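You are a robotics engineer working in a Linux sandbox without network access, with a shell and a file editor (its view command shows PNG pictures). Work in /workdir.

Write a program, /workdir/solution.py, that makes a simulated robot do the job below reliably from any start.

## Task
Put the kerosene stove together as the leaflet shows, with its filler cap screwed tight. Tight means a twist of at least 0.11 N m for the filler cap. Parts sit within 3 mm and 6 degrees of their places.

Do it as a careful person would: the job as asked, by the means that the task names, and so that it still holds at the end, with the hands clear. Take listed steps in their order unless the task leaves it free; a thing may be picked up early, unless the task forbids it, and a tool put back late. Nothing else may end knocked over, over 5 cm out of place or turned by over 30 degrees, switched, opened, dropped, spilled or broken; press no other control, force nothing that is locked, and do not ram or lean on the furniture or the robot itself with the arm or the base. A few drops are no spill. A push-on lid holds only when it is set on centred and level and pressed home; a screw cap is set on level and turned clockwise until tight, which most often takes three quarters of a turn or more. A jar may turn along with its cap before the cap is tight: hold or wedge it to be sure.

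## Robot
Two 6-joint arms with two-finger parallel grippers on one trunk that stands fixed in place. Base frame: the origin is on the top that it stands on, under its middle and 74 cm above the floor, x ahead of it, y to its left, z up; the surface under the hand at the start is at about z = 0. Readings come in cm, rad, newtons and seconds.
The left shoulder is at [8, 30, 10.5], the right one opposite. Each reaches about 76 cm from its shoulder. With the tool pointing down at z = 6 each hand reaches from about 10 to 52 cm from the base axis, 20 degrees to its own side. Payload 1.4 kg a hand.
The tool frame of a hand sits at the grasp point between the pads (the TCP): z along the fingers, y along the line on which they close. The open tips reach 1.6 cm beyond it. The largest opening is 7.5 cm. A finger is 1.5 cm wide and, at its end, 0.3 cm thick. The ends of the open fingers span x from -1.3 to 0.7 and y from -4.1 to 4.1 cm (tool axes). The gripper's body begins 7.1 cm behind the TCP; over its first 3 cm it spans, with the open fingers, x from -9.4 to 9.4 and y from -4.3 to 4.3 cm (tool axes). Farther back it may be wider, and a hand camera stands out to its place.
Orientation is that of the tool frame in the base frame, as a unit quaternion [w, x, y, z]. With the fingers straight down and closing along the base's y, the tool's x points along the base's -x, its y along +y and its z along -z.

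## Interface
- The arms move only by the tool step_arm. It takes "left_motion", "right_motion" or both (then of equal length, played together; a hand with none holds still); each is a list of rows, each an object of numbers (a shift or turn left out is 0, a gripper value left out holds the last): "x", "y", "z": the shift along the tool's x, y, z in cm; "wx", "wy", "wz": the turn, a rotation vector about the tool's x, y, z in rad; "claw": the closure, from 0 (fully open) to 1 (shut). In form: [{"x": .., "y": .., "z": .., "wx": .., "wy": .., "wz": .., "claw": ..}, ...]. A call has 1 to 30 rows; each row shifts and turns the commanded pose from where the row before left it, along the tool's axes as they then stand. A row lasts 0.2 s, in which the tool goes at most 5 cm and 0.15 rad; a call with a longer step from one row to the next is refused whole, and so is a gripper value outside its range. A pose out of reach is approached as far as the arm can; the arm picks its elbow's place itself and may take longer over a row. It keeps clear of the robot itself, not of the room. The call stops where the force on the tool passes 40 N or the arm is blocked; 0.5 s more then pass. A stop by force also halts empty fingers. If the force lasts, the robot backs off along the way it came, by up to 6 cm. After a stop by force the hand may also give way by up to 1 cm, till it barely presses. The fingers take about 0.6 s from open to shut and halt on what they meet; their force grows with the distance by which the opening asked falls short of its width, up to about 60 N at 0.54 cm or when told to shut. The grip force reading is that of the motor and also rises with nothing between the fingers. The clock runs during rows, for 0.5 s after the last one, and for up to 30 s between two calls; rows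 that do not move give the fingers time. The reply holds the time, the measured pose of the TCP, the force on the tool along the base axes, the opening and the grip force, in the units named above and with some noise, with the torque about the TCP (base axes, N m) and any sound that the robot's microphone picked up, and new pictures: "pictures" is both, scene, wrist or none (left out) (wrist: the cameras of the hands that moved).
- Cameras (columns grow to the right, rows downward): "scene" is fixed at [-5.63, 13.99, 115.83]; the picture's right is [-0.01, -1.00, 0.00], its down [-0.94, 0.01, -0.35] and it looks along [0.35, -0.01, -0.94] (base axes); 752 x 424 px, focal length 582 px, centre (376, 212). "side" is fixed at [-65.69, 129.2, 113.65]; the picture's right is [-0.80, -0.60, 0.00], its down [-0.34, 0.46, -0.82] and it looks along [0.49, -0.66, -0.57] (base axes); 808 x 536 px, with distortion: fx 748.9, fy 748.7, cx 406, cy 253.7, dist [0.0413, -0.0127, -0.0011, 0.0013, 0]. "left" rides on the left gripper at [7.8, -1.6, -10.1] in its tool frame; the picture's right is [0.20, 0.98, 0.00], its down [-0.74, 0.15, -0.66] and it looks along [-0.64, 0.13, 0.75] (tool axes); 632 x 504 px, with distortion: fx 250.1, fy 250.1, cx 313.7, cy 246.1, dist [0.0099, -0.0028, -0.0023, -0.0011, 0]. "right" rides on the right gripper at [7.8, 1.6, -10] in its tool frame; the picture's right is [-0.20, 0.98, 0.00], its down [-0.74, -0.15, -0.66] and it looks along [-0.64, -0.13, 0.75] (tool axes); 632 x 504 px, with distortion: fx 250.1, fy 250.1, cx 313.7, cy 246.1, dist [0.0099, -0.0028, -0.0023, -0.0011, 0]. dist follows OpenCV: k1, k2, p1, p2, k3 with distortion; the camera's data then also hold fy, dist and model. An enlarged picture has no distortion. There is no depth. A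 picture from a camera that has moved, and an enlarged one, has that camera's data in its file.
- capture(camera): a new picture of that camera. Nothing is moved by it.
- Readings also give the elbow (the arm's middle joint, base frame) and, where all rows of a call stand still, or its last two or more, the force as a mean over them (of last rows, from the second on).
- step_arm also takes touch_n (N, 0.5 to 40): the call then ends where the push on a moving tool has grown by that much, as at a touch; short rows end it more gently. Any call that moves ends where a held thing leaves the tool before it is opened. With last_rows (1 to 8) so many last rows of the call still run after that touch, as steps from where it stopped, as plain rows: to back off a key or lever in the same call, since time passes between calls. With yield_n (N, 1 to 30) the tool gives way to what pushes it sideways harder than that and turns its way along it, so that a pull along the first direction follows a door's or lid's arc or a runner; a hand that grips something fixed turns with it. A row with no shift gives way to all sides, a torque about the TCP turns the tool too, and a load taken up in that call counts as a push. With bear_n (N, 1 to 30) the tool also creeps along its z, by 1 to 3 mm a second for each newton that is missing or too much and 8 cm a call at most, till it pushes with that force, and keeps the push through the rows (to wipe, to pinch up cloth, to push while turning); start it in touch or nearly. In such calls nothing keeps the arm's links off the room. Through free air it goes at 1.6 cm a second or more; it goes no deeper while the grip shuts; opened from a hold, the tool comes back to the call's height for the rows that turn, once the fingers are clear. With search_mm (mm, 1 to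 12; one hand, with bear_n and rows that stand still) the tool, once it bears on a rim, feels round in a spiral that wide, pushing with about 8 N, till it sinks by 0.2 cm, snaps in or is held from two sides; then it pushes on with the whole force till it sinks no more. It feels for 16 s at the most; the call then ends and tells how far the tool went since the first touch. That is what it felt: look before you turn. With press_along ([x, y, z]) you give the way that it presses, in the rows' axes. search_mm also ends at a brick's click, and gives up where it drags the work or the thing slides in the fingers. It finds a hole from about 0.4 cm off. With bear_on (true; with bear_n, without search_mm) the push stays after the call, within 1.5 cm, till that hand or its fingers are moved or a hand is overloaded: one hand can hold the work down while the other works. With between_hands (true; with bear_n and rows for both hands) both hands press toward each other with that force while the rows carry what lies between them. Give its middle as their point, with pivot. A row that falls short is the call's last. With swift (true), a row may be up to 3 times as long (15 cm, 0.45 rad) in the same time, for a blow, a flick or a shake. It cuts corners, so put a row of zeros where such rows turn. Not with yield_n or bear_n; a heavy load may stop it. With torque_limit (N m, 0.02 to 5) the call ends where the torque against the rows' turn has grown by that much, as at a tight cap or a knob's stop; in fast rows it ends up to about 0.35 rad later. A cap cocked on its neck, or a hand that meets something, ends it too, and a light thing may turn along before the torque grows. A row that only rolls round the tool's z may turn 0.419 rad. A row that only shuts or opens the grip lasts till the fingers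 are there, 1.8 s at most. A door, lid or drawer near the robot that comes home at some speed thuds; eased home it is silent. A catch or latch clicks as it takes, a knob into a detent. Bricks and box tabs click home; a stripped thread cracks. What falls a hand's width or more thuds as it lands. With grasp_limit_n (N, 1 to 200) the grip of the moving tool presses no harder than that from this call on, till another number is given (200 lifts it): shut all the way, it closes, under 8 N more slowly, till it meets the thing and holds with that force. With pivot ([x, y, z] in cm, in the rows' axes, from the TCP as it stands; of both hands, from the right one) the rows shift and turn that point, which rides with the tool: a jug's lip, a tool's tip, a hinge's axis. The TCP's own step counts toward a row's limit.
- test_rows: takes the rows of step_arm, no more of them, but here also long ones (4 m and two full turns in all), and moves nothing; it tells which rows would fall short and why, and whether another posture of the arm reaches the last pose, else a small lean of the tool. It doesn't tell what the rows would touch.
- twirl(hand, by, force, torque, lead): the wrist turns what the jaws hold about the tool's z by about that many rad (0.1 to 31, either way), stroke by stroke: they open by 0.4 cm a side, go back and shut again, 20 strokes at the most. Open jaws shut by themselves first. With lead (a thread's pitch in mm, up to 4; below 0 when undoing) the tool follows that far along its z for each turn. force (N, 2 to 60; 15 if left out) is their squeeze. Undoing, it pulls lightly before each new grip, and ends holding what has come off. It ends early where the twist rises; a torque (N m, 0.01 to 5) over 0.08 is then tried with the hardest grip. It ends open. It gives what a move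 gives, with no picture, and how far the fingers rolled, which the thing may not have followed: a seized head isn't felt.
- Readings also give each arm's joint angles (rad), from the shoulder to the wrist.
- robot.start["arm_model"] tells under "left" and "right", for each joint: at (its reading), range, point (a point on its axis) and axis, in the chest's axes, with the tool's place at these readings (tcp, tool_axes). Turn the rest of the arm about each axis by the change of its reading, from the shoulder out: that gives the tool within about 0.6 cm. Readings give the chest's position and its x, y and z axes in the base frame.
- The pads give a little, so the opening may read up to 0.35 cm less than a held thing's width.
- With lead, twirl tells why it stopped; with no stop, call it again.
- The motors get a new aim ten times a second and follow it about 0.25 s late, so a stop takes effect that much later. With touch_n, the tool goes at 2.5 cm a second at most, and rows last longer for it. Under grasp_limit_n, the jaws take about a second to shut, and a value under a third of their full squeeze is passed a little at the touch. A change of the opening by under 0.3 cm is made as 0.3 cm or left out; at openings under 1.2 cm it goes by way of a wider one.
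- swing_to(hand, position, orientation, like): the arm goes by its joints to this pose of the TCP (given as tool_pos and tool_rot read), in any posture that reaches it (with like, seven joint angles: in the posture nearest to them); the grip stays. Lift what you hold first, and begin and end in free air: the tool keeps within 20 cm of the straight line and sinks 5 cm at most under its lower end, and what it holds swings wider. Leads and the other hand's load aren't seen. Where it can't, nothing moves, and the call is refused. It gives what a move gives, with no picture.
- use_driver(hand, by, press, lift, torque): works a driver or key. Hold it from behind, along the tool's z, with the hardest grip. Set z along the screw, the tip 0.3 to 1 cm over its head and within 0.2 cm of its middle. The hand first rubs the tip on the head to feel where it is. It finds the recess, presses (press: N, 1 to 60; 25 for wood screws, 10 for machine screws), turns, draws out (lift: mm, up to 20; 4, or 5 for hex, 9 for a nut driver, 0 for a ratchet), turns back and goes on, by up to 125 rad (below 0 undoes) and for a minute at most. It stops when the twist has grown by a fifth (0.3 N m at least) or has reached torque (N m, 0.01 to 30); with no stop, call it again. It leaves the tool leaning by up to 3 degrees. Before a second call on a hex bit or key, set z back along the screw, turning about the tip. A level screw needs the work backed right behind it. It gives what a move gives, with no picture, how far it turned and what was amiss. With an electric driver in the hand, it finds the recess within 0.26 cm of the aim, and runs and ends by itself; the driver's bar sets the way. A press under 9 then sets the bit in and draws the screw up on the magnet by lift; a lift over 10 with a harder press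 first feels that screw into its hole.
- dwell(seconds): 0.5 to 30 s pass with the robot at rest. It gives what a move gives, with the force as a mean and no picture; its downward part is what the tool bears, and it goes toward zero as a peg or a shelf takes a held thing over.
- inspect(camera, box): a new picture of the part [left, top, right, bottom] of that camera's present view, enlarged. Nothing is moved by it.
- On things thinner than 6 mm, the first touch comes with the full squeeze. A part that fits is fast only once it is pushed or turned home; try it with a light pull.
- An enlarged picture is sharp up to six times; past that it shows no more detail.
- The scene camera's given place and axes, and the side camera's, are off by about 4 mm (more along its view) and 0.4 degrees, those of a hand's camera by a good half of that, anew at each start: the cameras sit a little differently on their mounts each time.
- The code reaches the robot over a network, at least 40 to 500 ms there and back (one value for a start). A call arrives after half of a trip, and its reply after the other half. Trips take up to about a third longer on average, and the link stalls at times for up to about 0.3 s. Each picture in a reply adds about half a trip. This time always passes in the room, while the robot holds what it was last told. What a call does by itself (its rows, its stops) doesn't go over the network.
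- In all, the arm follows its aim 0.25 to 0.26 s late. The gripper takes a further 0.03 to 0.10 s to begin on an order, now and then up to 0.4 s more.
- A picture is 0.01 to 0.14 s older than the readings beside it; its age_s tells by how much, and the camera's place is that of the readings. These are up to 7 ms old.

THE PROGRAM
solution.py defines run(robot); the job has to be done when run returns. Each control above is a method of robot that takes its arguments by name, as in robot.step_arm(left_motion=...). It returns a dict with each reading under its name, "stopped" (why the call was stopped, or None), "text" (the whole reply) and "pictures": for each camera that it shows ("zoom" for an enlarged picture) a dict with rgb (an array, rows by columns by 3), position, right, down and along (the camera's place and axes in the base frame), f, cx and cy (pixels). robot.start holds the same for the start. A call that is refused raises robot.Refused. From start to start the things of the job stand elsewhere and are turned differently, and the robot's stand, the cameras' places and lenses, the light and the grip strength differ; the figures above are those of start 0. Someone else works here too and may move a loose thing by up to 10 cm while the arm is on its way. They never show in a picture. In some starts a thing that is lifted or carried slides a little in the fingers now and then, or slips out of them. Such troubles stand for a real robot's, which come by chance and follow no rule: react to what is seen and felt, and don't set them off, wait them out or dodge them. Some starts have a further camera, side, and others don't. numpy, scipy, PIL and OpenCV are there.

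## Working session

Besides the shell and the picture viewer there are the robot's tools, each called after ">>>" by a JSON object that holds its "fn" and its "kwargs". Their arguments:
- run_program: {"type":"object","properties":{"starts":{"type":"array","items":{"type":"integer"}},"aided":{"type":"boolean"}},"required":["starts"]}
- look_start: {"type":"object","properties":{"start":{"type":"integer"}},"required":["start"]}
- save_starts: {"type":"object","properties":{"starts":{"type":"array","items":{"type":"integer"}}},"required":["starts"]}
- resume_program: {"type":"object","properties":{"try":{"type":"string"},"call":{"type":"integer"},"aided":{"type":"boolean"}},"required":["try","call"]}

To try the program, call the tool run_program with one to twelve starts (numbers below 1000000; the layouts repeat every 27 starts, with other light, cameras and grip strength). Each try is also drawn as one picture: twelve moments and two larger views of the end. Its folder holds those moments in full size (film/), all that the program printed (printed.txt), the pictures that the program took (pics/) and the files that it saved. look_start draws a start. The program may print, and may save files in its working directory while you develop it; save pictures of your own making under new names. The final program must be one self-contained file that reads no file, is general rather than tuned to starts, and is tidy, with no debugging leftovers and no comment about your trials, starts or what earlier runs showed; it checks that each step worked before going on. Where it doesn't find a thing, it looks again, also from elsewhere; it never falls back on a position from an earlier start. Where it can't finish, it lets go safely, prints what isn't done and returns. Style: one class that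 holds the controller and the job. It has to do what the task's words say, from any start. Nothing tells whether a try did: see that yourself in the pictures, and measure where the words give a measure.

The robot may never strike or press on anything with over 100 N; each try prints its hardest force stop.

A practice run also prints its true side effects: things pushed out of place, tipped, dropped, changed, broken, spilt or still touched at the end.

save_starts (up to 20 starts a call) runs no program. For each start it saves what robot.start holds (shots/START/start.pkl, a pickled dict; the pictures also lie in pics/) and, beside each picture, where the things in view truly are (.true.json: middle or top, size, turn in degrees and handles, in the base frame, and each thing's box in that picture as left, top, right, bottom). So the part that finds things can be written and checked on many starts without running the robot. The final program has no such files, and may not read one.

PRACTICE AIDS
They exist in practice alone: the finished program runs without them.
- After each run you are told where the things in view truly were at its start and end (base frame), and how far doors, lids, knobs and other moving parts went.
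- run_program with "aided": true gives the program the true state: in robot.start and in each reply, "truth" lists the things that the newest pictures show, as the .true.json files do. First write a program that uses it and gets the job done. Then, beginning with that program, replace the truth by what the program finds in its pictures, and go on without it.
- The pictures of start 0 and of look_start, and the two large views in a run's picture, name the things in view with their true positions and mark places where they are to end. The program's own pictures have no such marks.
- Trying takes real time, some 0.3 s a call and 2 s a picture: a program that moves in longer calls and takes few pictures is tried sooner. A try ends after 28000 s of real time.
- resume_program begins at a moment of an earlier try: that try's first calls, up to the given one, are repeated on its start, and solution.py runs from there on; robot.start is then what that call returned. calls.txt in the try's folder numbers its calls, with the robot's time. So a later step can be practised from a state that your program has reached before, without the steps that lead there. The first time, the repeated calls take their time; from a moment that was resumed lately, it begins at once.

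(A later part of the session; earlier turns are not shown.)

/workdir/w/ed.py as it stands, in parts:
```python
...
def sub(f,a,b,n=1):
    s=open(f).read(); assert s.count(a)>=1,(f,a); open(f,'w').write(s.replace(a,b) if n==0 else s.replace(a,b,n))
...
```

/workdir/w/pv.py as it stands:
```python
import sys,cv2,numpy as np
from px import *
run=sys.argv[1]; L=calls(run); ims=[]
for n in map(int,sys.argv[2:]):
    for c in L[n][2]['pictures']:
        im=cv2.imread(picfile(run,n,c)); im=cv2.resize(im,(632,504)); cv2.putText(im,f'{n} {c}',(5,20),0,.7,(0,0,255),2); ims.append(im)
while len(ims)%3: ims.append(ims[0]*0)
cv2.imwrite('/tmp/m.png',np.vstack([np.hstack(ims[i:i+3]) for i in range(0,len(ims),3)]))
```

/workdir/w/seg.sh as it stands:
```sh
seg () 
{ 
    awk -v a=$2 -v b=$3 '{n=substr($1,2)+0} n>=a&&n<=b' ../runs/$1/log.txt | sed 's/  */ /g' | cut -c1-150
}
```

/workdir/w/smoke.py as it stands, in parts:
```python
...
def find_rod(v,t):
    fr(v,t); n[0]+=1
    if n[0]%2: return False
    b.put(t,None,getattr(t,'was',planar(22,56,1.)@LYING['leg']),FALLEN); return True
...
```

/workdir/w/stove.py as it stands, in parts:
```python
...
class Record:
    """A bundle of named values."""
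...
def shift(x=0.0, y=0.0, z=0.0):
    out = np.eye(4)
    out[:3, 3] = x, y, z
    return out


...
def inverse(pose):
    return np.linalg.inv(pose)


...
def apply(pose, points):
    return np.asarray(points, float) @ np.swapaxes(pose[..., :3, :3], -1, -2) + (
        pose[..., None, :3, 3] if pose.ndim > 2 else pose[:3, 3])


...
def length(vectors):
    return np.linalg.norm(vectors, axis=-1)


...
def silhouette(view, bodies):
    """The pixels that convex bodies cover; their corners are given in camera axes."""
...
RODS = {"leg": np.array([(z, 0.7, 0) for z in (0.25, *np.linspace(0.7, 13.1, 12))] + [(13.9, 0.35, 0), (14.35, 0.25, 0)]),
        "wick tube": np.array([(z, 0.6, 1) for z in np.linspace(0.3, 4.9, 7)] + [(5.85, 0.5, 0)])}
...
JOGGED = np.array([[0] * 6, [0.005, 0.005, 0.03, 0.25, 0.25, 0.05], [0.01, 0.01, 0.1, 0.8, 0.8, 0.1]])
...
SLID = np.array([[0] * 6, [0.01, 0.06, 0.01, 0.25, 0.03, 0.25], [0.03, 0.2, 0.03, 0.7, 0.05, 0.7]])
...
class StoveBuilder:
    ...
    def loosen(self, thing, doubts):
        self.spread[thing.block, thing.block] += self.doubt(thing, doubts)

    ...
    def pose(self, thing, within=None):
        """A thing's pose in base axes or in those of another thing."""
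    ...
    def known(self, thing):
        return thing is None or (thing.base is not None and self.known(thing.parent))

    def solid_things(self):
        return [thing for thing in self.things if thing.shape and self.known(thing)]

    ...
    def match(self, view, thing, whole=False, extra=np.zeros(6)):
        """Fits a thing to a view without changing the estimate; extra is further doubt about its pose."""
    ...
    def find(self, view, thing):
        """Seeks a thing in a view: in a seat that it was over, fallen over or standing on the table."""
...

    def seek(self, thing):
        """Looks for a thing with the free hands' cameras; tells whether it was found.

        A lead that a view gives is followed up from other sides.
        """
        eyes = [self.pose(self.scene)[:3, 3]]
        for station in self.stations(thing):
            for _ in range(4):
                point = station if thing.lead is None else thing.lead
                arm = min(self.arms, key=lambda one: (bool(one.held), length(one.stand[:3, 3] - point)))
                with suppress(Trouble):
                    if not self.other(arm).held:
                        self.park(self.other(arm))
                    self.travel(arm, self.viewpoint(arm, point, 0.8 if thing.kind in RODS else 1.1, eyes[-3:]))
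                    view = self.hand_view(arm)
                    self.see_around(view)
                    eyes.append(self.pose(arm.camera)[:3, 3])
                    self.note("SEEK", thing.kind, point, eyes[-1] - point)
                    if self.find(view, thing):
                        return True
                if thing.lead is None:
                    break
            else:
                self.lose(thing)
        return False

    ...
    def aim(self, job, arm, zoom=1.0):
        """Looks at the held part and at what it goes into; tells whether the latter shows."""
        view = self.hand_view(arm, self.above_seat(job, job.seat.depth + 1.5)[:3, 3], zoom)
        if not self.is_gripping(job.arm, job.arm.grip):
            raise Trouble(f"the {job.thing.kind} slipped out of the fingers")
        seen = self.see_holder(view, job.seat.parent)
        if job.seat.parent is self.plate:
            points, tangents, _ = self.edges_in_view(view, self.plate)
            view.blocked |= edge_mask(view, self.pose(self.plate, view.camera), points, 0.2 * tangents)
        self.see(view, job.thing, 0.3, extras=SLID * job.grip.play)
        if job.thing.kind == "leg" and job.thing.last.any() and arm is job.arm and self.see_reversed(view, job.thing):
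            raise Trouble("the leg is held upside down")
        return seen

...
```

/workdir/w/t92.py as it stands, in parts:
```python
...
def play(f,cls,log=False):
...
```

```bash
cd /workdir/w && cat > t96.py <<'EOF'
from t92 import *
class P(StoveBuilder):
    def before_watch(b,job): b.loosen(job.thing,SLID[1]*job.grip.play/3)
    def begin(b,job): b.job=job
    def see(b,view,thing,least=0.4,shown=0.0,whole=False,extras=JOGGED[:1]):
        if thing is b.job.thing and len(LOG)<4:
            base=thing.base; row=[b.match(view,thing,False,e).share for e in extras]
            for d in (0.7,1.4):
                thing.base=inverse(b.pose(thing.parent))@shift(z=-d)@b.pose(thing.parent)@base
                f=b.match(view,thing,False,extras[1]*1.5); row+=[f.share]
            thing.base=base; LOG.append(('o' if view.camera is b.job.arm.camera else 's',row))
        return super().see(view,thing,least,shown,whole,extras)
LOG=[]
for f in sorted(glob.glob(f'/workdir/states/{sys.argv[1]}*.pkl')):
    LOG.clear()
    try: job,ok,o=play(f,P)
    except AttributeError as e: continue
    if any(max(r[3:])>max(r[:2])+0.08 for k,r in LOG) or not ok: print(os.path.basename(f),ok,len(o),' | '.join(k+' '+' '.join('%.2f'%x for x in r) for k,r in LOG),flush=True)
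EOF
(python3 t96.py 'wi*026' > /tmp/a1.txt 2>&1 &); python3 t96.py '[a-v]*026'; sleep 20; cat /tmp/a1.txt
```

```text
leg_026_start77_347.pkl True 1 o 0.61 0.61 0.61 0.57 0.72 | o 0.64 0.82 0.76 0.73 0.71
spreader_026_start78_328.pkl False 0 
support_026_start74_549.pkl True 1 o 0.59 0.76 0.72 0.67 0.65 | o 0.69 0.70 0.70 0.61 0.60 | s 0.45 0.46 0.64 0.56 0.42 | s 0.53 0.69 0.71 0.62 0.59
support_026_start75_578.pkl False 0 o 0.51 0.72 0.71 0.63 0.34
support_026_start76_505.pkl True 1 o 0.70 0.80 0.81 0.69 0.61 | o 0.76 0.86 0.85 0.63 0.65 | s 0.42 0.51 0.53 0.65 0.37 | s 0.30 0.62 0.65 0.50 0.45
support_026_start76_529.pkl False 8 o 0.46 0.48 0.40 0.43 0.64 | o 0.36 0.33 0.47 0.51 0.50 | s 0.19 0.28 0.39 0.59 0.66 | s 0.22 0.25 0.31 0.51 0.59
support_026_start76_655.pkl False 0 
support_026_start77_435.pkl True 1 o 0.31 0.63 0.64 0.74 0.46 | o 0.60 0.67 0.68 0.72 0.34 | s 0.79 0.78 0.78 0.68 0.55 | s 0.87 0.84 0.84 0.61 0.38
wick_026_start74_211.pkl True 1 o 0.69 0.72 0.72 0.80 0.74 | o 0.56 0.68 0.70 0.69 0.56
wick_026_start75_205.pkl True 1 o 0.72 0.74 0.79 0.85 0.66 | o 0.59 0.65 0.68 0.62 0.39
wick_026_start76_142.pkl True 1 o 0.70 0.70 0.78 0.81 0.68 | o 0.61 0.61 0.57 0.42 0.41
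wick_026_start76_162.pkl True 1 o 0.46 0.51 0.60 0.59 0.66 | o 0.46 0.53 0.58 0.47 0.53
wick_026_start76_182.pkl True 1 o 0.67 0.67 0.70 0.76 0.71 | o 0.72 0.68 0.70 0.49 0.54
wick_026_start76_239.pkl True 1 o 0.44 0.56 0.49 0.43 0.50 | o 0.45 0.51 0.43 0.68 0.38
wick_026_start76_259.pkl True 1 o 0.53 0.57 0.71 0.55 0.45 | o 0.22 0.46 0.59 0.61 0.50
wick_026_start79_148.pkl True 1 o 0.87 0.85 0.82 0.80 0.60 | o 0.57 0.53 0.60 0.70 0.64
wick_026_start82_129.pkl True 1 o 0.56 0.58 0.72 0.72 0.62 | o 0.72 0.82 0.86 0.74 0.53
wick_026_start97_117.pkl True 1 o 0.65 0.64 0.67 0.75 0.73 | o 0.56 0.56 0.72 0.69 0.59
wick_026_start97_242.pkl True 1 o 0.65 0.65 0.71 0.75 0.68 | o 0.62 0.72 0.79 0.74 0.60
wide_026_start96_295.pkl True 1 o 0.62 0.60 0.62 0.74 0.73 | o 0.83 0.83 0.73 0.68 0.48
```

```bash
cd /workdir/w && . ./seg.sh; grep -n "find support\|SEEK\|TROUBLE\|=====" ../runs/026_start95/log.txt | cut -c1-150 | head -60
```

```text
21:[14]   find support [-0.   -0.    0.63  5.41 52.55  0.  ]
23:[14]   find support [-0.   -0.    3.02 25.08 53.75  0.  ]
25:[14]   find support False
61:[41]   find support False
62:[43] SEEK support [  0. -36.   0.] [  2.88 -10.77  23.85]
65:[46] SEEK support [ 6. 42.  0.] [11.77 -5.54 16.99]
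67:[46] ===== cap left 4.53 tilt 0 w 3.1 t 88.6 
128:[105] ===== wick tube left 2.63 tilt 0.35 w 1.2 t 244.9 
151:[124] ===== wick tube left 2.61 tilt 0.5 w 1.2 t 278.1 
174:[142] ===== wick tube left 2.59 tilt 0.35 w 1.2 t 308.8 
201:[165] ===== wick tube left 2.53 tilt 0.35 w 1.2 t 342.9 
227:[188] ===== wick tube left 2.75 tilt 0.5 w 1.2 t 378.4 
256:[212] ===== wick tube left 2.74 tilt 0.5 w 1.2 t 412.7 
283:[234] ===== wick tube left 2.79 tilt 0.5 w 1.2 t 446.5 
310:[256] ===== wick tube left 2.71 tilt 0.65 w 1.2 t 480.0 
341:[282] ===== drum left 2.82 tilt 0.65 w 0.3 t 516.3 
371:[311] ===== wide sleeve left 2.99 tilt 0.85 w 0.3 t 567.1 
393:[329] ===== narrow sleeve left 2.71 tilt 0.85 w 5.64 t 596.1 
417:[348] ===== spreader right 4.28 tilt 0.85 w 1.58 t 623.9 
446:[369] ===== leg left 3.92 tilt 0.5 w 1.4 t 660.1 
476:[391] ===== leg left 2.43 tilt 0.65 w 1.4 t 703.9 
507:[409] ===== leg left 2.43 tilt 0.5 w 1.4 t 738.7 
542:[427] ===== plate left 3.56 tilt 0.5 w 5.95 t 768.8 
567:[443] ===== support left 2.89 tilt 0.65 w 1.12 t 797.2 
573:[445] TROUBLE the support is not where it was
581:[459]   find support False
583:[461] SEEK support [23.65 59.11  0.  ] [12.47 -2.76 17.74]
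586:[463] SEEK support [23.65 59.11  0.  ] [-5.83  8.84 12.68]
589:[465] SEEK support [23.65 59.11  0.  ] [ -1.25 -18.27  17.43]
593:[465] ===== support left 2.97 tilt 0.65 w 1.12 t 833.8 
633:[490] ===== support left 4.73 tilt 0.65 w 4.3 t 882.7 
674:[517] ===== support left 24.7 tilt 1.85 w 4.3 t 938.4 RELAY [33.    -7.125]
679:[521] TROUBLE the support is not where it was
684:[535]   find support False
686:[537] SEEK support [25.17 53.3   0.21] [ 9.56  8.53 19.7 ]
688:[539] SEEK support [25.17 53.3   0.21] [  6.19 -14.52  15.11]
690:[541] SEEK support [25.17 53.3   0.21] [-12.14  13.54  14.92]
692:[543] SEEK support [27. 57.  0.] [-14.26  -4.6   20.57]
694:[545] SEEK support [39. 42.  0.] [ 4.19 -9.54 14.2 ]
697:[547] SEEK support [ 9. 57.  0.] [-17.32  -1.65  21.06]
699:[549] SEEK support [39. 66.  0.] [-3.84 -2.88 24.93]
702:[551] SEEK support [18. 36.  0.] [-1.4  -4.76 24.86]
705:[551] ===== support left 18.2 tilt -0.15 w 1.12 t 997.0 RELAY [12.  3.]
726:[573] ===== support right 6.23 tilt 0.75 w 4.3 t 1039.1 
727:[575] TROUBLE the left arm fell short
732:[585] ===== support right 6.23 tilt 0.75 w 4.3 t 1056.5 
```

View /workdir/runs/026_start95/film.png

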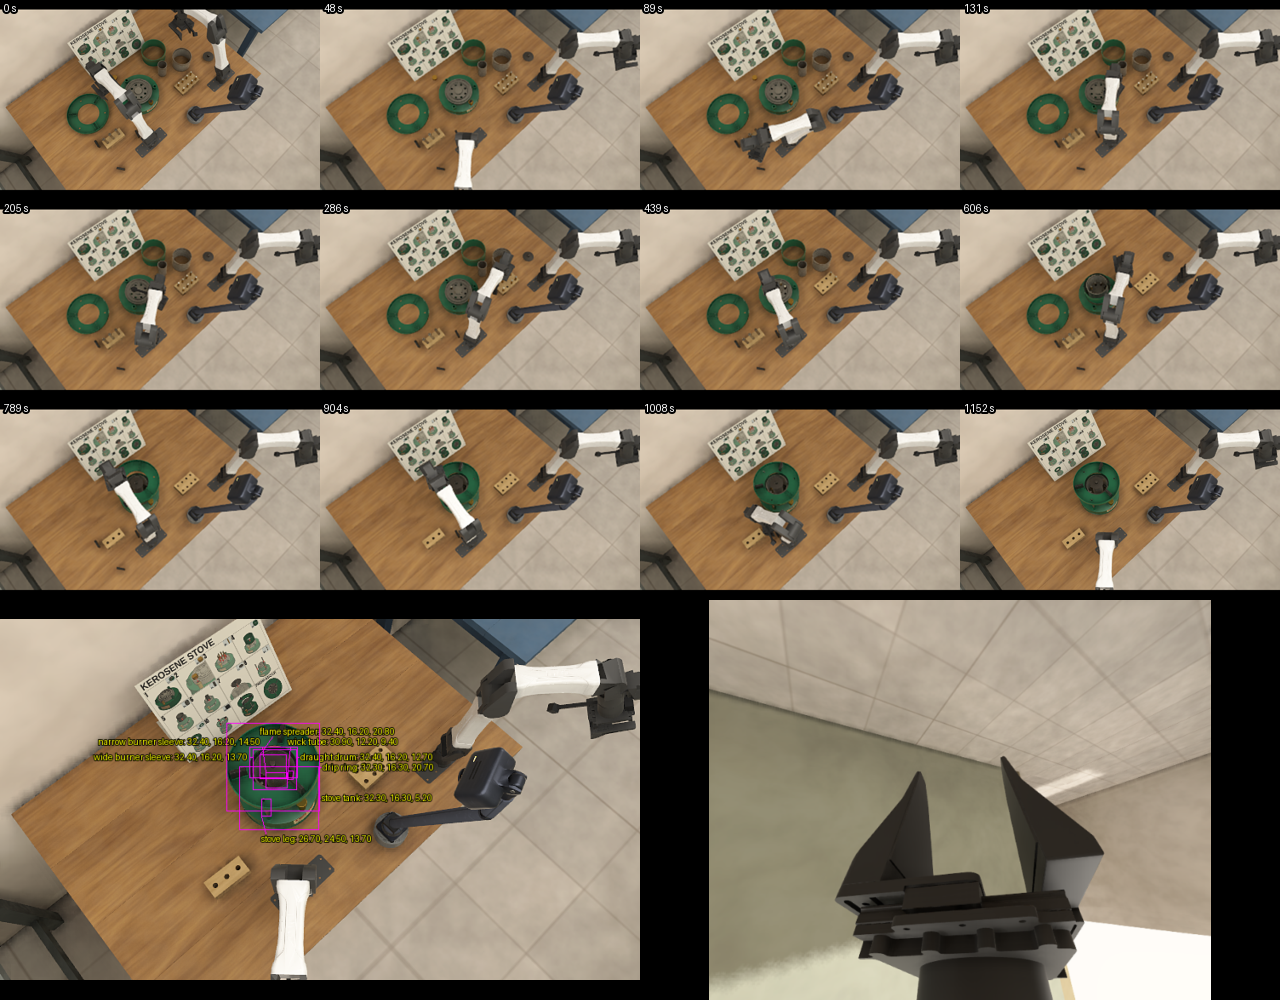

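```bash
cd /workdir/w && sed -n 400,560p src/b_est.py; sed -n '18,26p;58,67p;567,593p' ../runs/026_start95/log.txt | cut -c1-170; python3 pv.py 026_start95 46 465 551; cat mk.py
```

```text
        middle = rgb[np.ix_(abs(MAP_Y) < 40, abs(MAP_X - 30) < 25)].reshape(-1, 3)
        tint = np.log(cv2.blur(rgb, (3, 3)) / np.median(middle[middle[:, 0] > middle[:, 1]], 0))
        wooden = (tint.max(-1) - tint.min(-1) < 0.28) & (tint.mean(-1) > -1)
        wooden = cv2.morphologyEx(wooden.astype(np.uint8), cv2.MORPH_OPEN, np.ones((7, 7), np.uint8))
        left, top, width, height, _ = max(cv2.connectedComponentsWithStats(wooden)[2][1:], key=lambda patch: patch[-1])
        self.table = np.zeros_like(wooden)
        self.table[top:top + height, left:left + width] = 1
        self.find_leaflet(view, np.clip(tint[..., 2], 0, 0.7) * (tint[..., 0] > -0.25) * self.table)

    def find_leaflet(self, view, paper):
        """The leaflet's foot is a straight border between paper and wood, with wood at both ends."""
        coarse = cv2.resize(paper, None, fx=0.5, fy=0.5, interpolation=cv2.INTER_AREA)
        found = []
        for yaw in np.radians(np.arange(-90, 90, 3)):
            kernel = np.zeros((113, 113), np.float32)
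            for weight, x0, x1, y0, y1 in ((3, 0.3, 2.5, -20.7, 20.7), (-2, -2.5, -0.3, -20.7, 20.7),
                                           (-1, 0, 2, 21.5, 25), (-1, 0, 2, -25, -21.5)):
                spots = apply(turn(2, yaw), [(x0, y0, 0), (x1, y0, 0), (x1, y1, 0), (x0, y1, 0)])[:, :2] / MAP_STEP / 2 + 56
                strip = cv2.fillConvexPoly(np.zeros_like(kernel), np.round(spots * 8).astype(np.int32), 1, shift=3)
                kernel += weight * strip / strip.sum()
            merit = cv2.filter2D(coarse, -1, kernel, borderType=cv2.BORDER_CONSTANT)
            row, column = np.unravel_index(merit.argmax(), merit.shape)
            found.append((merit.max(), planar(MAP_X[2 * column], MAP_Y[2 * row], yaw)))
        poses = [pose for _, pose in sorted(found, key=lambda one: -one[0])[:8]]
        self.choose(view, self.leaflet, [(None, pose, (0, 0, 0.02, 0.5, 0.8, 0)) for pose in poses], 0)

    def free_room(self, ignored=()):
        """Map of the distance from each place well within the table to the nearest known thing."""
        free = np.ones_like(self.table)
        for other in self.solid_things():
            if other not in ignored and other.kind != "arm" and other.parent is None:
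                for piece in other.shape.pieces:
                    paint(free, apply(self.pose(other), piece), 0)
        within = cv2.distanceTransform(self.table, cv2.DIST_L2, 3) * MAP_STEP > 4
        return cv2.distanceTransform(free, cv2.DIST_L2, 3) * MAP_STEP * within

    def family_edges(self, thing):
        """Edge points and their directions of a thing and all that stands in it, in its axes, and the large parts' heights."""
        self.put(thing, None, np.eye(4))
        members = [(member.shape, self.pose(member)) for member in self.family(thing)]
        thing.base = None
        return (np.vstack([apply(pose, shape.points) for shape, pose in members]),
                np.vstack([shape.tangents @ pose[:3, :3].T for shape, pose in members]),
                [pose[2, 3] + shape.height for shape, pose in members[1:] if shape.radius > 5])

    def standing(self, view, thing):
        """Likely poses of a thing that stands on the table."""
        levels, period, room = SOUGHT[thing.kind]
        points, tangents, tops = self.family_edges(thing)
        layers = []
        for level in [*levels, *tops]:
            chosen = np.flatnonzero((abs(points[:, 2] - level) < 0.06) & (abs(tangents[:, 2]) < 0.1))
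            chosen = chosen[::len(chosen) // 80 + 1]
            if len(chosen):
                field, rgb = edge_map(view, self.pose(view.camera), level)
                layers.append((field, points[chosen], tangents[chosen]))
        merit, yaws = turning_merit(layers, np.arange(0, period or 0.001, 0.45 / thing.shape.radius))
        if thing.kind == "support":
            merit *= blots(rgb, thing.shape.height)
        poses = peaks(merit * (self.free_room() > room), yaws, 12)
        if thing in (self.tank, self.plate):
            return [best_turn(view, self.pose(view.camera), pose, points, tangents) for pose in poses[:3]]
        return poses

    def lying(self, view, thing):
        """Likely poses of a thing that lies on the table."""
        rest = LYING[thing.kind]
        frame = make_shape(lines=frame_lines(*apply(rest, thing.shape.hull).max(0)[:2], 0), spacing=0.4)
        field, rgb = edge_map(view, self.pose(view.camera), rest[2, 3])
        merit, yaws = turning_merit([(field, frame.points, frame.tangents)], np.arange(0, np.pi, 0.45 / frame.radius))
        merit *= blots(rgb, thing.shape.height)
        return [pose @ turn(2, end) @ rest for pose in peaks(merit * (self.free_room() > 1), yaws, 8) for end in (0, np.pi)]

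    def metal_view(self, view):
        """A view to keep, which shows the hues of steel and brass and the edges, and leaves out the known grey things."""
        camera = self.pose(view.camera)
        greys = [apply(inverse(camera) @ self.pose(thing), piece) for thing in self.solid_things()
                 if thing not in (self.tank, self.plate, self.wick_rack, self.leg_rack) for piece in thing.shape.pieces]
        kept = Record(**vars(view))
        kept.camera = Record(**{**vars(self.trunk), "base": camera})
        kept.blocked = view.blocked | silhouette(view, greys)
        bare = np.insert(MAP_PLACES[self.free_room() > 1][::41], 2, 0, 1)
        wood = project(view, apply(inverse(camera), bare[~self.hidden(view, bare)]))
        kept.rgb = np.dstack([metal_hues(view.rgb, np.vstack([view.centre, wood[in_picture(kept, wood)]])),
                              cv2.GaussianBlur(edge_field(*gradients(view.rgb), 0.02), (0, 0), 1)])
        return kept

    def rod_evidence(self, view, kind, middles, axes):
        """How strongly a metal view speaks for (up to 1) or against rods with these middles and axes.

        An upright leg mirrors the table, so it is known by its edges and not by its hue.
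        """
        heights, radii, hues = RODS[kind].T
        camera = self.pose(view.camera)
        rays = unit(camera[:3, 3] - middles)
        across = np.cross(axes, rays)
        marks = middles[:, None] + (heights - SHAPES[kind].height / 2)[:, None] * axes[:, None]
        aside = np.c_[0 * radii, radii * 0.55, radii * -0.55, radii + 0.3, -radii - 0.3, radii, -radii]
        pixels = project(view, apply(inverse(camera), marks[:, :, None] + aside[..., None] * unit(across)[:, None, None]))
        found = pick_pixels(view.rgb, pixels.reshape(len(axes), -1, 2)).reshape(*pixels.shape[:-1], 4)
        hue = np.where(hues[:, None], found[..., 1], found[..., 0])
        scores = hue[..., :3].mean(-1) * (1.7 - hue[..., 3:5].max(-1)) - 0.7
        mirrors = (axes[:, 2] > 0.9) & (kind == "leg")
        normals = doubled(unit(pixels[mirrors, :, 5:6] - pixels[mirrors, :, 6:]))
        scores[mirrors] = 2 * np.maximum((found[mirrors, :, 5:, 2:] * normals).sum(-1).min(-1), 0) - 0.5
        shown = in_picture(view, pixels[:, :, 0])
        shown[shown] = ~self.hidden(view, (marks + 0.5 * rays[:, None])[shown])
        return (scores * shown).mean(1) * length(across)

    def ground(self, points):
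        """The points of the table, or of the low things on it, that lie in plumb with these."""
        columns = points[:, None] * (1, 1, 0) + np.outer(np.arange(9, -0.05, -0.1), (0, 0, 1))
        gaps = self.clearance(np.insert(columns, 3, 0.05, -1)[:, :, None], [arm.body for arm in self.arms], 0.0)
        return columns[np.arange(len(points)), (gaps < 0).argmax(1)]

    def rod_unrest(self, kind, middles, axes):
        """How far the two halves of rods with these middles and axes are from resting on something."""
        points = middles[:, None, None] + np.linspace(-0.48, 0.48, 20).reshape(2, 10, 1) * SHAPES[kind].height * axes[:, None, None]
        gaps = self.clearance(np.insert(points, 3, SHAPES[kind].radius, -1), [arm.body for arm in self.arms], 0.0)
        return np.minimum(abs(gaps), 1.5).sum(1)

    def rod_guesses(self, view, kind):
        """Middles and axes of rods that would lie over the slim patches of their hue in a metal view."""
        camera, radius, count = self.pose(view.camera), SHAPES[kind].radius, 4000
        hues, seen = map(to_map, from_above(view, camera, radius))
        hue = hues[..., int(RODS[kind][0, 2])]
        slim = cv2.blur(cv2.morphologyEx(hue, cv2.MORPH_TOPHAT, np.ones((11, 11), np.uint8)), (3, 3)) * seen * self.table
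        odds = slim.ravel().astype(float) ** 4 + 1e-9
        middles = np.insert(self.random.choice(MAP_PLACES.reshape(-1, 2), count, p=odds / odds.sum()), 2, radius, 1)
        rises = self.random.exponential(3.0, count) * (self.random.random(count) < 0.6)
        middles += (camera[:3, 3] - middles) * rises[:, None] / camera[2, 3]
        pitches = self.random.normal(0, 2 * rises / SHAPES[kind].height)
        return middles, np.c_[(*polar(np.cos(pitches), self.random.uniform(0, 2 * np.pi, count)), np.sin(pitches))]

    def fit_rod(self, thing, middles, axes):
        """Improves guesses at a fallen rod by all the views of it; gives the best pose and each view's evidence for it."""
        half, radius, eye = thing.shape.height / 2, thing.shape.radius, self.pose(thing.views[0].camera)[:3, 3]
        for jitter in np.geomspace(0.8, 0.06, 10):
            evidence = np.array([self.rod_evidence(view, thing.kind, middles, axes) for view in thing.views])
            costs = 0.07 * self.rod_unrest(thing.kind, middles, axes) + 0.003 * length(middles - thing.last) - evidence.sum(0)
            best = np.repeat(costs.argsort()[:25], 30)
            ends = middles[best[0]] + np.outer((-half, half), axes[best[0]])
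            steps = self.random.normal(0, jitter, (2, len(best), 4)) * (np.arange(len(best))[:, None] % 30) / 30
            steps = steps[..., :3] + 3 * steps[..., 3:] * unit(eye - middles[best])
            middles, axes = middles[best] + steps[0], unit(axes[best] + steps[1] / half)
            axes[2::3] *= -1
        ends[ends[:, 2] < radius + 0.45, 2] = radius
        return rod_pose(*ends), evidence[:, best[0]]

    def find_rod(self, view, thing):
        """Seeks a rod in this view and the earlier ones; it counts as found once views from several sides agree."""
        seats, middle = self.free_seats(thing), (0, 0, thing.shape.height / 2)
        holes = {hole: self.pose(hole.parent) @ hole.pose for hole in seats + self.free_holes(thing)}
        feet = np.vstack([self.ground(self.random.normal(thing.last, 4, (1500, 3)))] + [pose[:3, 3] for pose in holes.values()])
        thing.views = thing.views[-3:] + [self.metal_view(view)]
        guesses = [self.rod_guesses(one, thing.kind) for one in thing.views] + [(feet + middle, 0 * feet + (0, 0, 1))]
        pose, evidence = self.fit_rod(thing, *map(np.vstack, zip(*guesses)))
        thing.lead = apply(pose, middle) if evidence.sum() > 0.3 else None
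        self.note("  rod", thing.kind, apply(pose, middle), pose[:3, 2], evidence)
        if len(evidence) < 3 or np.sum(evidence > 0.2) < 2 or evidence.sum() < 0.7:
            return False
[14]   choose leg rack 0.72
[14]   find leg rack [ 0.   -0.    1.52 21.08 44.97 -0.  ]
[14]   choose support 0.8
[14]   find support [-0.   -0.    0.63  5.41 52.55  0.  ]
[14]   choose support 0.71
[14]   find support [-0.   -0.    3.02 25.08 53.75  0.  ]
[14]   choose support 0.36
[14]   find support False
[16] fingers 0.87 1.92 [-0.04 -0.    0.02 -0.68 -0.17 -0.29]
[41]   check support 0.78 1.0 1.73
[41]   check support 0.7 1.0 0.13
[41]   choose support 0.3
[41]   find support False
[43] SEEK support [  0. -36.   0.] [  2.88 -10.77  23.85]
[43]   choose support 0.2
[46]   see support True share 0.84 shown 0.81 sur 1 rank 0 [ 0.05 -0.02  0.03  0.37  2.18  1.26]
[46] SEEK support [ 6. 42.  0.] [11.77 -5.54 16.99]
[46]   choose support 0.87
[46] ===== cap left 4.53 tilt 0 w 3.1 t 88.6 
[443] ===== support left 2.89 tilt 0.65 w 1.12 t 797.2 
[445]   check tank 0.0 0.0 0.0
[445]   check leg rack 0.0 0.0 0.0
[445]   check support 0.0 0.0 0.0
[445]   check support 0.0 0.0 0.0
[445]   check support 0.0 0.73 0.0
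[445] TROUBLE the support is not where it was
[459]   check tank 0.75 0.35 13.76
[459]   check wick rack 0.76 1.0 2.62
[459]   check leg rack 0.62 1.0 0.36
[459]   check support 0.82 1.0 1.68
[459]   check support 0.68 1.0 0.13
[459]   see support False share 0.04 shown 1.00 sur 2 rank 0 [ 0.   -0.    0.   -6.07  0.07 -0.05]
[459]   choose support 0.42
[459]   find support False
[461]   see support True share 0.78 shown 1.00 sur 12 rank 0 [-0.08  0.   -0.06 -0.64 -2.99  1.63]
[461] SEEK support [23.65 59.11  0.  ] [12.47 -2.76 17.74]
[461]   choose support 0.42
[463]   see support True share 0.93 shown 0.72 sur 2 rank 0 [ 0.04 -0.01  0.04 -0.19  0.11 -0.12]
[463] SEEK support [23.65 59.11  0.  ] [-5.83  8.84 12.68]
[463]   choose support 0.24
[465]   see support True share 0.74 shown 0.99 sur 3 rank 0 [ 0.01 -0.   -0.01  0.11  0.53  0.76]
[465] SEEK support [23.65 59.11  0.  ] [ -1.25 -18.27  17.43]
[465]    cand [25.2  55.5   0.56] [ 0. -1.  0.] 0.53
[465]    cand [25.2  55.5   0.56] [0. 1. 0.] 0.62
[465]   choose support 0.62
[465] ===== support left 2.97 tilt 0.65 w 1.12 t 833.8 
"""mk.py RUN..: replays with the run's code and saves the state at each find of a lost thing, and each failed plan"""
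import sys,importlib.util,pickle,io,contextlib,os
sys.path.insert(0,'/workdir/w')
run=sys.argv[1]
spec=importlib.util.spec_from_file_location('stove',f'/workdir/runs/{run}/stove_used.py'); stove=importlib.util.module_from_spec(spec); sys.modules['stove']=stove; spec.loader.exec_module(stove)
from px import *
spec=importlib.util.spec_from_file_location('sol',f'/workdir/runs/{run}/solution.py'); sol=importlib.util.module_from_spec(spec); spec.loader.exec_module(sol)
Base=getattr(sol,'Dropper',stove.StoveBuilder)
def dump(b,name,**k):
    r=b.robot; b.robot=None; c=b.__class__; b.__class__=stove.StoveBuilder
    pickle.dump(dict(b=b,n=r.n,run=run,**k),open(f'/workdir/cases/{name}_{run}_{r.n:03d}.pkl','wb')); b.__class__=c; b.robot=r
seen={}
class B(Base):
    def find(b,view,thing):
        if thing.last.any():
            key=(id(thing),view.camera is b.scene,sys._getframe(1).f_code.co_name); seen[key]=seen.get(key,0)+1
            if seen[key]<=(1 if key[1] else 3): dump(b,'find',thing=thing,camera=view.camera,blocked=view.blocked,by=key[2])
        return super().find(view,thing)
    def plan(b,things,seats):
        key=('plan',things[0].kind)
        try: return super().plan(things,seats)
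        except stove.Trouble:
            if key not in seen: dump(b,'plan',things=things,seats=seats)
            seen[key]=1; raise
s=int(run.split('start')[1]); b=B(Replay(run)); b.rnd=np.random.default_rng(s); b.drops=eval(open('/workdir/w/drops.txt').read()).get(s)
b.__dict__.pop('finish',None)
with contextlib.redirect_stdout(io.StringIO()):
    try: b.build()
    except End as e: pass
print(run,b.robot.n,len(b.robot.L))
```

View /tmp/m.png

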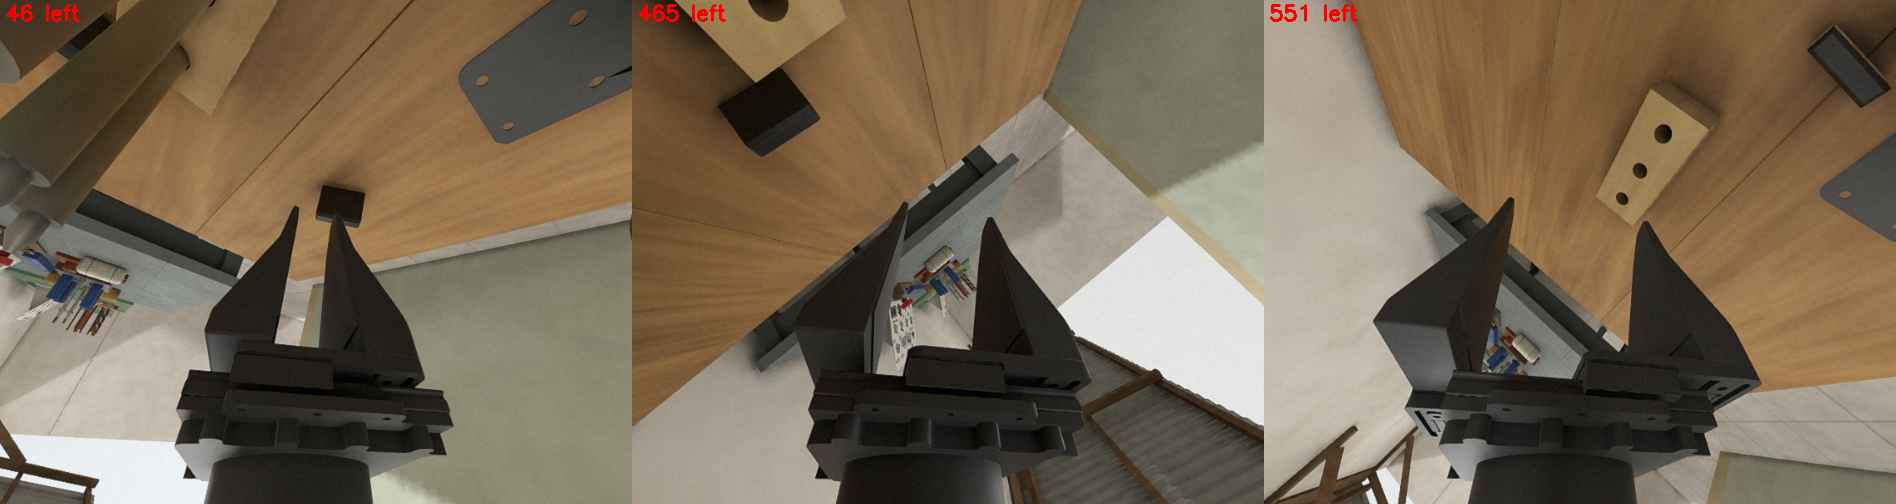

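```bash
cd /workdir/w && sed -n 560,640p src/b_est.py; cat t82.py; ls ../cases | wc -l; ls t*.py | tr '\n' ' '; grep -l "cases/find" t*.py
```

```text
            return False
        for hole, place in holes.items():
            if lean(pose) < 0.2 and length((apply(pose, middle) - apply(place, middle)) / (1, 1, 3)) < 0.9:
                self.put(thing, hole.parent, hole.pose, ASKEW[1] / 2)
                thing.seat = hole if hole in seats else None
                return True
        self.put(thing, None, shift(*self.ground(apply(pose, [middle]))[0]) if lean(pose) < 0.1 else pose, FALLEN)
        return True

    def see_rod(self, view, thing):
        """Adds a view of a lying rod to the earlier ones; tells whether it bears them out."""
        before, thing.base = self.pose(thing), None
        thing.views = thing.views[-3:] + [self.metal_view(view)]
        pose, evidence = self.fit_rod(thing, apply(before, [(0, 0, thing.shape.height / 2)]), before[None, :3, 2])
        self.put(thing, None, pose, FALLEN)
        self.note("  see rod", self.miss(thing, before), evidence)
        return evidence[-1] > -0.15 and length(self.miss(thing, before) * (4, 4, 4, 1, 1, 1)) < 2

    def see_reversed(self, view, leg):
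        """Whether a view shows the peg at the end of a held leg that is taken for its foot; if so, the estimate is mended."""
        is_reversed = self.match(view, Record(**{**vars(leg), "shape": PEG_BELOW})).share > 0.45
        if is_reversed:
            self.put(leg, leg.parent, self.pose(leg, leg.parent) @ shift(z=13.52) @ turn(0, np.pi), SLID[1] / 2)
        return is_reversed

    def choose(self, view, thing, places, least):
        """Takes the one of these places (parent, pose, doubts) at which a thing fits the view best, if well enough."""
        best = Record(merit=-1.0)
        for place in places:
            self.put(thing, *place)
            fit = self.match(view, thing, whole=True)
            fit.place, fit.merit = place, fit.share * min(1, fit.shown * (1.3 if place[2] is FALLEN else 2.5))
            if fit.merit and thing.kind == "support":
                middle = moved_balls(self.pose(thing) @ to_pose(fit.step), np.array([(0, 0, thing.shape.height / 2, 0.3)]))
                fit.merit *= self.clearance(middle, [thing]) > 0
            if thing.last.any() and fit.merit > 0.45: self.note("   cand", (self.pose(thing) @ shift(z=thing.shape.height / 2))[:3, 3], self.pose(thing)[:3, 2], float(fit.merit))
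            best = max(best, fit, key=lambda one: one.merit)
            if place[2] is ON_TABLE and (best.merit > 0.75 or (best.merit > 0.6 and best.merit > 2 * fit.merit)):
                break
        self.note("  choose", thing.kind, best.merit)
        if best.merit <= least:
            thing.parent = thing.base = None
            return False
        self.put(thing, *best.place)
        self.accept(view, thing, best)
        return True

    def find(self, view, thing):
        """Seeks a thing in a view: in a seat that it was over, fallen over or standing on the table."""
        if thing.kind in RODS:
            return self.find_rod(view, thing)
        seats = [seat for seat in self.free_seats(thing) if thing is not self.cap
                 and length((self.pose(seat.parent) @ seat.pose)[:2, 3] - thing.last[:2]) < 2]
        places = [(seat.parent, seat.pose, ASKEW[1]) for seat in seats if view.camera is not self.scene or thing.shape.radius > 2.5]
        if thing.kind in LYING and thing.last.any():
            places += [(None, pose, FALLEN) for pose in self.lying(view, thing)]
        places += [(None, pose, ON_TABLE) for pose in self.standing(view, thing)]
        found = self.choose(view, thing, places, 0.33 if thing.shape.radius > 5 else 0.5)
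        thing.seat = next((seat for seat in seats if thing.base is seat.pose and self.sits(thing, seat.pose)), None)
        return found

    def is_lying(self, thing):
        return thing.kind in LYING and thing.parent is None and self.pose(thing)[2, 2] < 0.5

    def sits(self, thing, place, tolerance=1.0):
        """Whether a thing is upright and at a place given in its parent's axes."""
        astray = to_step(inverse(place) @ self.pose(thing, thing.parent))
        return length(astray[:2]) < 0.09 * tolerance and length(astray[3:]) < 0.4 * tolerance

    def free_seats(self, thing):
        """The empty seats of the leaflet's step that a thing belongs to."""
        return [seat for parts, seats in self.steps for seat in seats
                if thing in parts and self.known(seat.parent) and all(part.seat is not seat for part in parts)]

    def free_holes(self, thing):
        """The empty holes of the rack that a thing belongs in."""
        racks = (self.wicks, self.wick_rack, WICK_RACK_HOLES), (self.legs, self.leg_rack, LEG_RACK_HOLES)
        return [make_seat(rack, shift(*hole), rack.shape.height, RACK_FLOOR)
                for parts, rack, holes in racks for hole in holes if thing in parts and self.known(rack)
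                and all(length(self.pose(part, rack)[:2, 3] - hole) > 1 for part in self.family(rack)[1:])]
"""first survey of every run against the layout's consensus. usage: t82.py part parts [runs..]"""
from dbg import *
from t21 import load_layout
import io,contextlib
def builder(run,k=0):
    L=calls(run); i=[n for n,c in enumerate(L) if c[0]=='capture' and c[1]['camera']=='scene'][k]; last=L[i][2]
    L2=[(c[0],c[1],fill(run,n,c[2])) for n,c in enumerate(L[:i+10]) if n==0 or n>=i]
    b=StoveBuilder(R8(L2)); r=[c[2] for c in L[:i] if 'left_joint angles' in c[2]][-1]
    for a in b.arms: a.joints=read_joints(r,a.side); a.body.shape=arm_shape(a.stand,a.joints)
    return b
RUNS=[f.split('/')[-2] for f in sorted(glob.glob('/workdir/runs/0*_start*/stove_used.py')) if f.split('/')[3][:3] not in ('015','016','021','022','023')]
if __name__=='__main__':
  for run in (sys.argv[3:] or RUNS)[int(sys.argv[1])::int(sys.argv[2])]:
    try: b=builder(run)
    except Exception as e: continue
    ref=load_layout(int(run.split('start')[1])%27); o=io.StringIO(); t0=time.time()
    v=b.scene_view(); b.scene_view=lambda:v
    with contextlib.redirect_stdout(o): b.survey()
    from cs import crop
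    c=Record(b=b,view=v); os.makedirs('/tmp/sup',exist_ok=True)
    cv2.imwrite(f"/tmp/sup/{int(run.split('start')[1])%27:02d}_{run}.png",np.hstack([crop(c,[t],b.pose(t)[:3,3]+(0,0,1.8),5,100,run[1:3]+run[9:] if t is b.supports[0] else '') if b.known(t) else np.zeros((100,100,3),np.uint8) for t in b.supports]))
    del b.scene_view; b.robot=None; b.reply=None; pickle.dump(b,open(f'/tmp/sup/{run}.pkl','wb'))
    ms=[l.split()[-1] for l in o.getvalue().split('\n') if 'choose support' in l or 'choose cap' in l or 'choose spreader' in l]
    out=[]; used=[]
    for t in b.loose:
        if t.parent: continue
        if not b.known(t): out.append('none:'+t.kind); continue
        d,r=min(((length(b.pose(t)[:2,3]-ref.pose(r)[:2,3]),r) for r in ref.loose if r.kind==t.kind and r not in used),key=lambda x:x[0])
        if d>2.8: out.append(f'FALSE:{t.kind}{b.pose(t)[:2,3].round(0)}')
        else: used.append(r)
    print(run,'%.0fs'%(time.time()-t0),' '.join(ms),*out,flush=True)
171
t1.py t10.py t11.py t12.py t13.py t14.py t15.py t16.py t17.py t18.py t19.py t2.py t20.py t21.py t22.py t23.py t24.py t25.py t26.py t27.py t28.py t29.py t3.py t30.py t31.py t32.py t33.py t34.py t35.py t36.py t37.py t38.py t39.py t4.py t40.py t41.py t42.py t43.py t44.py t45.py t46.py t47.py t48.py t49.py t5.py t50.py t51.py t52.py t53.py t54.py t55.py t56.py t57.py t58.py t59.py t6.py t60.py t61.py t62.py t63.py t64.py t65.py t66.py t67.py t68.py t7.py t70.py t71.py t72.py t73.py t74.py t75.py t76.py t77.py t78.py t79.py t8.py t80.py t81.py t82.py t83.py t84.py t85.py t86.py t87.py t88.py t89.py t9.py t90.py t91.py t92.py t93.py t94.py t95.py t96.py tab.py tr.py 
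```

```bash
cd /workdir/w && rm -rf src_026 && cp -r src src_026 && cat cs.py | head -40; grep -l "from cs import" t*.py; python3 - <<'EOF'
from ed import *
sub(B,'''        if thing.kind in RODS:
            return self.find_rod(view, thing)
        seats = [''','''        if thing.kind in RODS:
            return self.find_rod(view, thing)
        twins = [apply(self.pose(twin, view.camera), twin.shape.hull) for twin in self.solid_things() if twin.kind == thing.kind]
        view = Record(**{**vars(view), "blocked": view.blocked | silhouette(view, twins)})
        seats = [''')
sub(B,'''    def see_reversed(self, view, leg):''','''    def see_held(self, view, thing, play):
        """Fits a held part to a view; one that does not show where it was is sought lower down in the fingers."""
        base, down = thing.base, -self.pose(thing.parent)[2, :3] * play[3:]
        if self.see(view, thing, 0.3, extras=SLID * play):
            return
        for depth in (1.4, 0.7):
            thing.base = shift(*depth * down) @ base
            if self.see(view, thing, 0.55, shown=0.25, extras=1.5 * SLID[1:2] * play):
                return
        thing.base = base

    def see_reversed(self, view, leg):''')
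sub(E,'''        self.see(view, job.thing, 0.3, extras=SLID * job.grip.play)
''','''        self.see_held(view, job.thing, job.grip.play)
''')
sub(E,'''                    if self.find(view, thing):
                        return True
''','''                    if self.find(view, thing) and self.is_borne_out(thing):
                        return True
''')
sub(E,'''    def seek(self, thing):''','''    def is_borne_out(self, thing):
        """Whether a find counts.  Much looks like a support, so the first sight of one is only taken as a lead."""
        lead, thing.lead = thing.lead, apply(self.pose(thing), (0, 0, thing.shape.height / 2))
        if thing.kind == "support" and (lead is None or length(lead - thing.lead) > 2):
            thing.parent = thing.base = thing.seat = None
        return self.known(thing)

    def seek(self, thing):''')
EOF
python3 build.py; python3 smoke.py | tail -2; grep -n "\.lead" src/*.py; awk '/def viewpoint/,/def plan/' src/d_plan.py | head -50
```

```text
from dbg import *
import io,contextlib
_L={}
def case(name,kind='find',batch='019'):
    s,n=name.split('_'); d=pickle.load(open(f'/workdir/cases/{kind}_{batch}_start{s}_{n}.pkl','rb')); b=d['b']; run,n=d['run'],d['n']
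    L=_L.setdefault(run,None) or calls(run); _L[run]=L
    i=max(k for k in range(n+1) if L[k][0]=='capture' and L[k][1]['camera']=='scene')
    d['truth']=L[i][2].get('truth',[])
    if kind=='plan' or d['camera'] is b.scene:
        b.robot=R8([(L[k][0],L[k][1],fill(run,k,L[k][2])) for k in [0]+list(range(i,i+10))]); v=b.scene_view()
    else:
        v=make_view(list(fill(run,n,L[n][2])['pictures'].values())[0],d['camera']); v.blocked=d['blocked']
    b.robot=None; d['view']=v
    return Record(**d)
def odd(c,kind):
    k={'leg':'stove leg','narrow sleeve':'narrow burner sleeve'}.get(kind,kind)
    return [t for t in c.truth if t['name']==k and (t['tilt']>8 or 1.2<t['foot_top_z'][0]<5)]
def crop(c,things,at,half,size=330,label=''):
    b,v=c.b,c.view; P=apply(inverse(b.pose(v.camera)),at); u=project(v,P); r=half*v.focal[0]/max(P[2],5); k=size/2/r
    M=np.array([[k,0,size/2-k*u[0]],[0,k,size/2-k*u[1]]]); im=cv2.warpAffine(v.rgb[...,::-1].copy(),M,(size,size),flags=cv2.INTER_CUBIC)
    for t in things:
        Q,_,_=b.edges_in_view(v,t)
        for w in project(v,apply(b.pose(t,v.camera),Q))@M[:,:2].T+M[:,2]: cv2.circle(im,(int(w[0]*8),int(w[1]*8)),6,(0,0,255),-1,cv2.LINE_AA,3)
        w=project(v,apply(b.pose(t,v.camera),(0,0,t.shape.height+.5)))@M[:,:2].T+M[:,2]; cv2.circle(im,(int(w[0]),int(w[1])),3,(255,128,0),-1)
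    cv2.putText(im,label,(3,14),0,.5,(255,255,255),1,cv2.LINE_AA); return im
def grid(ims,cols):
    ims=ims+[0*ims[0]]*(-len(ims)%cols); cv2.imwrite('/tmp/m.png',np.vstack([np.hstack(ims[i:i+cols]) for i in range(0,len(ims),cols)]))
if __name__=='__main__':
    ims=[]
    for name in sys.argv[1:]:
        c=case(name); b,t=c.b,c.thing; o=io.StringIO(); t0=time.time()
        with contextlib.redirect_stdout(o): ok=b.find(c.view,t)
        tr=sorted(odd(c,t.kind),key=lambda x:length(x['centre']-t.last)); mid=(b.pose(t)@shift(z=t.shape.height/2))[:3,3] if ok else None
        at=np.array(tr[0]['centre']) if tr else mid if ok else t.last
        if ok and tr: x=min(tr,key=lambda x:length(x['centre']-mid)); at=np.array(x['centre']) if length(x['centre']-mid)<4 else at
        print(name,t.kind,c.by,ok,mid,o.getvalue().split()[-1],[(x['centre'],x['tilt']) for x in tr],'%.0fs'%(time.time()-t0))
        ims.append(crop(c,[t]*ok,at,t.shape.height*.55+2.5,label=name))
    grid(ims,6)
t61.py
t62.py
t63.py
t64.py
t66.py
t77.py
t78.py
t82.py
t84.py
WATCH [ -7.673 -19.238  15.428]
ok True
src/b_est.py:254:        thing.parent = thing.base = thing.seat = thing.lead = None
src/b_est.py:557:        thing.lead = apply(pose, middle) if evidence.sum() > 0.3 else None
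src/e_job.py:69:        lead, thing.lead = thing.lead, apply(self.pose(thing), (0, 0, thing.shape.height / 2))
src/e_job.py:70:        if thing.kind == "support" and (lead is None or length(lead - thing.lead) > 2):
src/e_job.py:82:                point = station if thing.lead is None else thing.lead
src/e_job.py:94:                if thing.lead is None:
    def viewpoint(self, arm, point, steep, eyes=(), ignored=()):
        """A posture from which a free hand's camera sees a point well, so steeply, and otherwise than from these places."""
        stand, other = self.pose(arm.foot), self.other(arm)
        pan = np.arctan2(*(point - stand[:3, 3])[1::-1])
        postures = self.random.uniform((pan - 1.2, -1.2, 0.7, -0.6, -1.2, -1.8), (pan + 1.2, 1.0, 2.6, 1.4, 1.2, 1.8), (60000, 6))
        cameras = tool_pose(stand, postures) @ self.pose(arm.camera, arm.hand)
        x, y, z = apply(inverse(cameras), point[None])[:, 0].T
        fit = (abs(x) < 0.7 * z) & (abs(y + 0.5 * z) < 0.3 * z) & (wrist_reach(postures) > 9) & (joint_room(postures) > 0.15)
        postures, rays = postures[fit], cameras[fit, :3, 3] - point
        far = length(rays)
        rays /= far[:, None]
        costs = 0.06 * abs(far - 25) + 6 * (rays[:, 2] - steep) ** 2 + 0.3 * length(postures - self.true_joints(arm))
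        costs += 3 * (abs(y + 0.5 * z) > 0.14 * z)[fit]
        costs += sum(4 * np.exp(6 * (rays @ (eye - point) / length(eye - point) - 1)) for eye in eyes)
        balls = arm_balls(self.pose(other.foot), self.true_joints(other), hand_balls(other.opening)) - (*point, 0)
        along = np.clip(rays @ balls[:, :3].T, 0, far[:, None])[..., None] * rays[:, None]
        costs += 6 * ((length(along - balls[:, :3]) - balls[:, 3]).min(1) < 0.6)
        costs += 6 * self.blindness(arm, tool_pose(stand, postures), point, ignored)
        for batch in np.array_split(costs.argsort(), len(costs) // 200 + 1):
            clear = batch[self.gaps(arm, postures[batch], hand_balls(arm.opening), [arm.body]) > 2.2] if len(batch) else ()
            if len(clear):
                return postures[clear[0]]
        raise NoWay(f"the {arm.side} hand finds no place to look from")

    def handling(self, arm, thing, pose, lift, grip, tools, opening):
        """The strain of each tool pose with which a grip takes a thing from a pose or leaves it there."""
        costs = self.strain(arm, tools, (0, lift / 2, max(lift, self.rise(thing, pose, grip))), opening, [thing])
        if lean(pose) > 0.2 and np.isfinite(costs).any():
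            costs[~fingers_pass(thing.shape, pose, tools, opening)] = np.inf
        return costs

    def setting(self, arm, thing, seat, grip, known):
        """The cost of setting a thing into a seat at each of a grip's yaws; what is worked out is kept in known."""
        pose = self.pose(seat.parent) @ seat.pose
        if seat not in known:
            known[seat] = self.free_height(thing, pose)
        if (arm, seat, grip) not in known:
            tools, mouth = pose @ turn(2, grip.yaws) @ grip.pose, apply(pose, (0, 0, seat.depth + 0.3))
            cost = self.handling(arm, thing, pose, known[seat], grip, tools, grip.release)
            if seat.parent and thing.shape.radius < 2.5 and np.isfinite(cost).any():
                cost += 2 * self.blindness(arm, shift(z=seat.depth) @ tools, mouth, [thing])
            if seat.parent and grip.rough and thing.kind not in RODS:
                cost += 15
            if seat.parent and thing is self.cap:
                stroke = np.cumprod([np.roll(cost, k) < 8 for k in range(1, 9)], 0).sum(0) * (grip in GRIPS["cap"])
                cost += np.where(stroke > 1, 8 / np.maximum(stroke, 1) + 2 * grip.tilt, np.inf)
            known[arm, seat, grip] = cost
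        return known[arm, seat, grip]

    def rise(self, thing, pose, grip):
```

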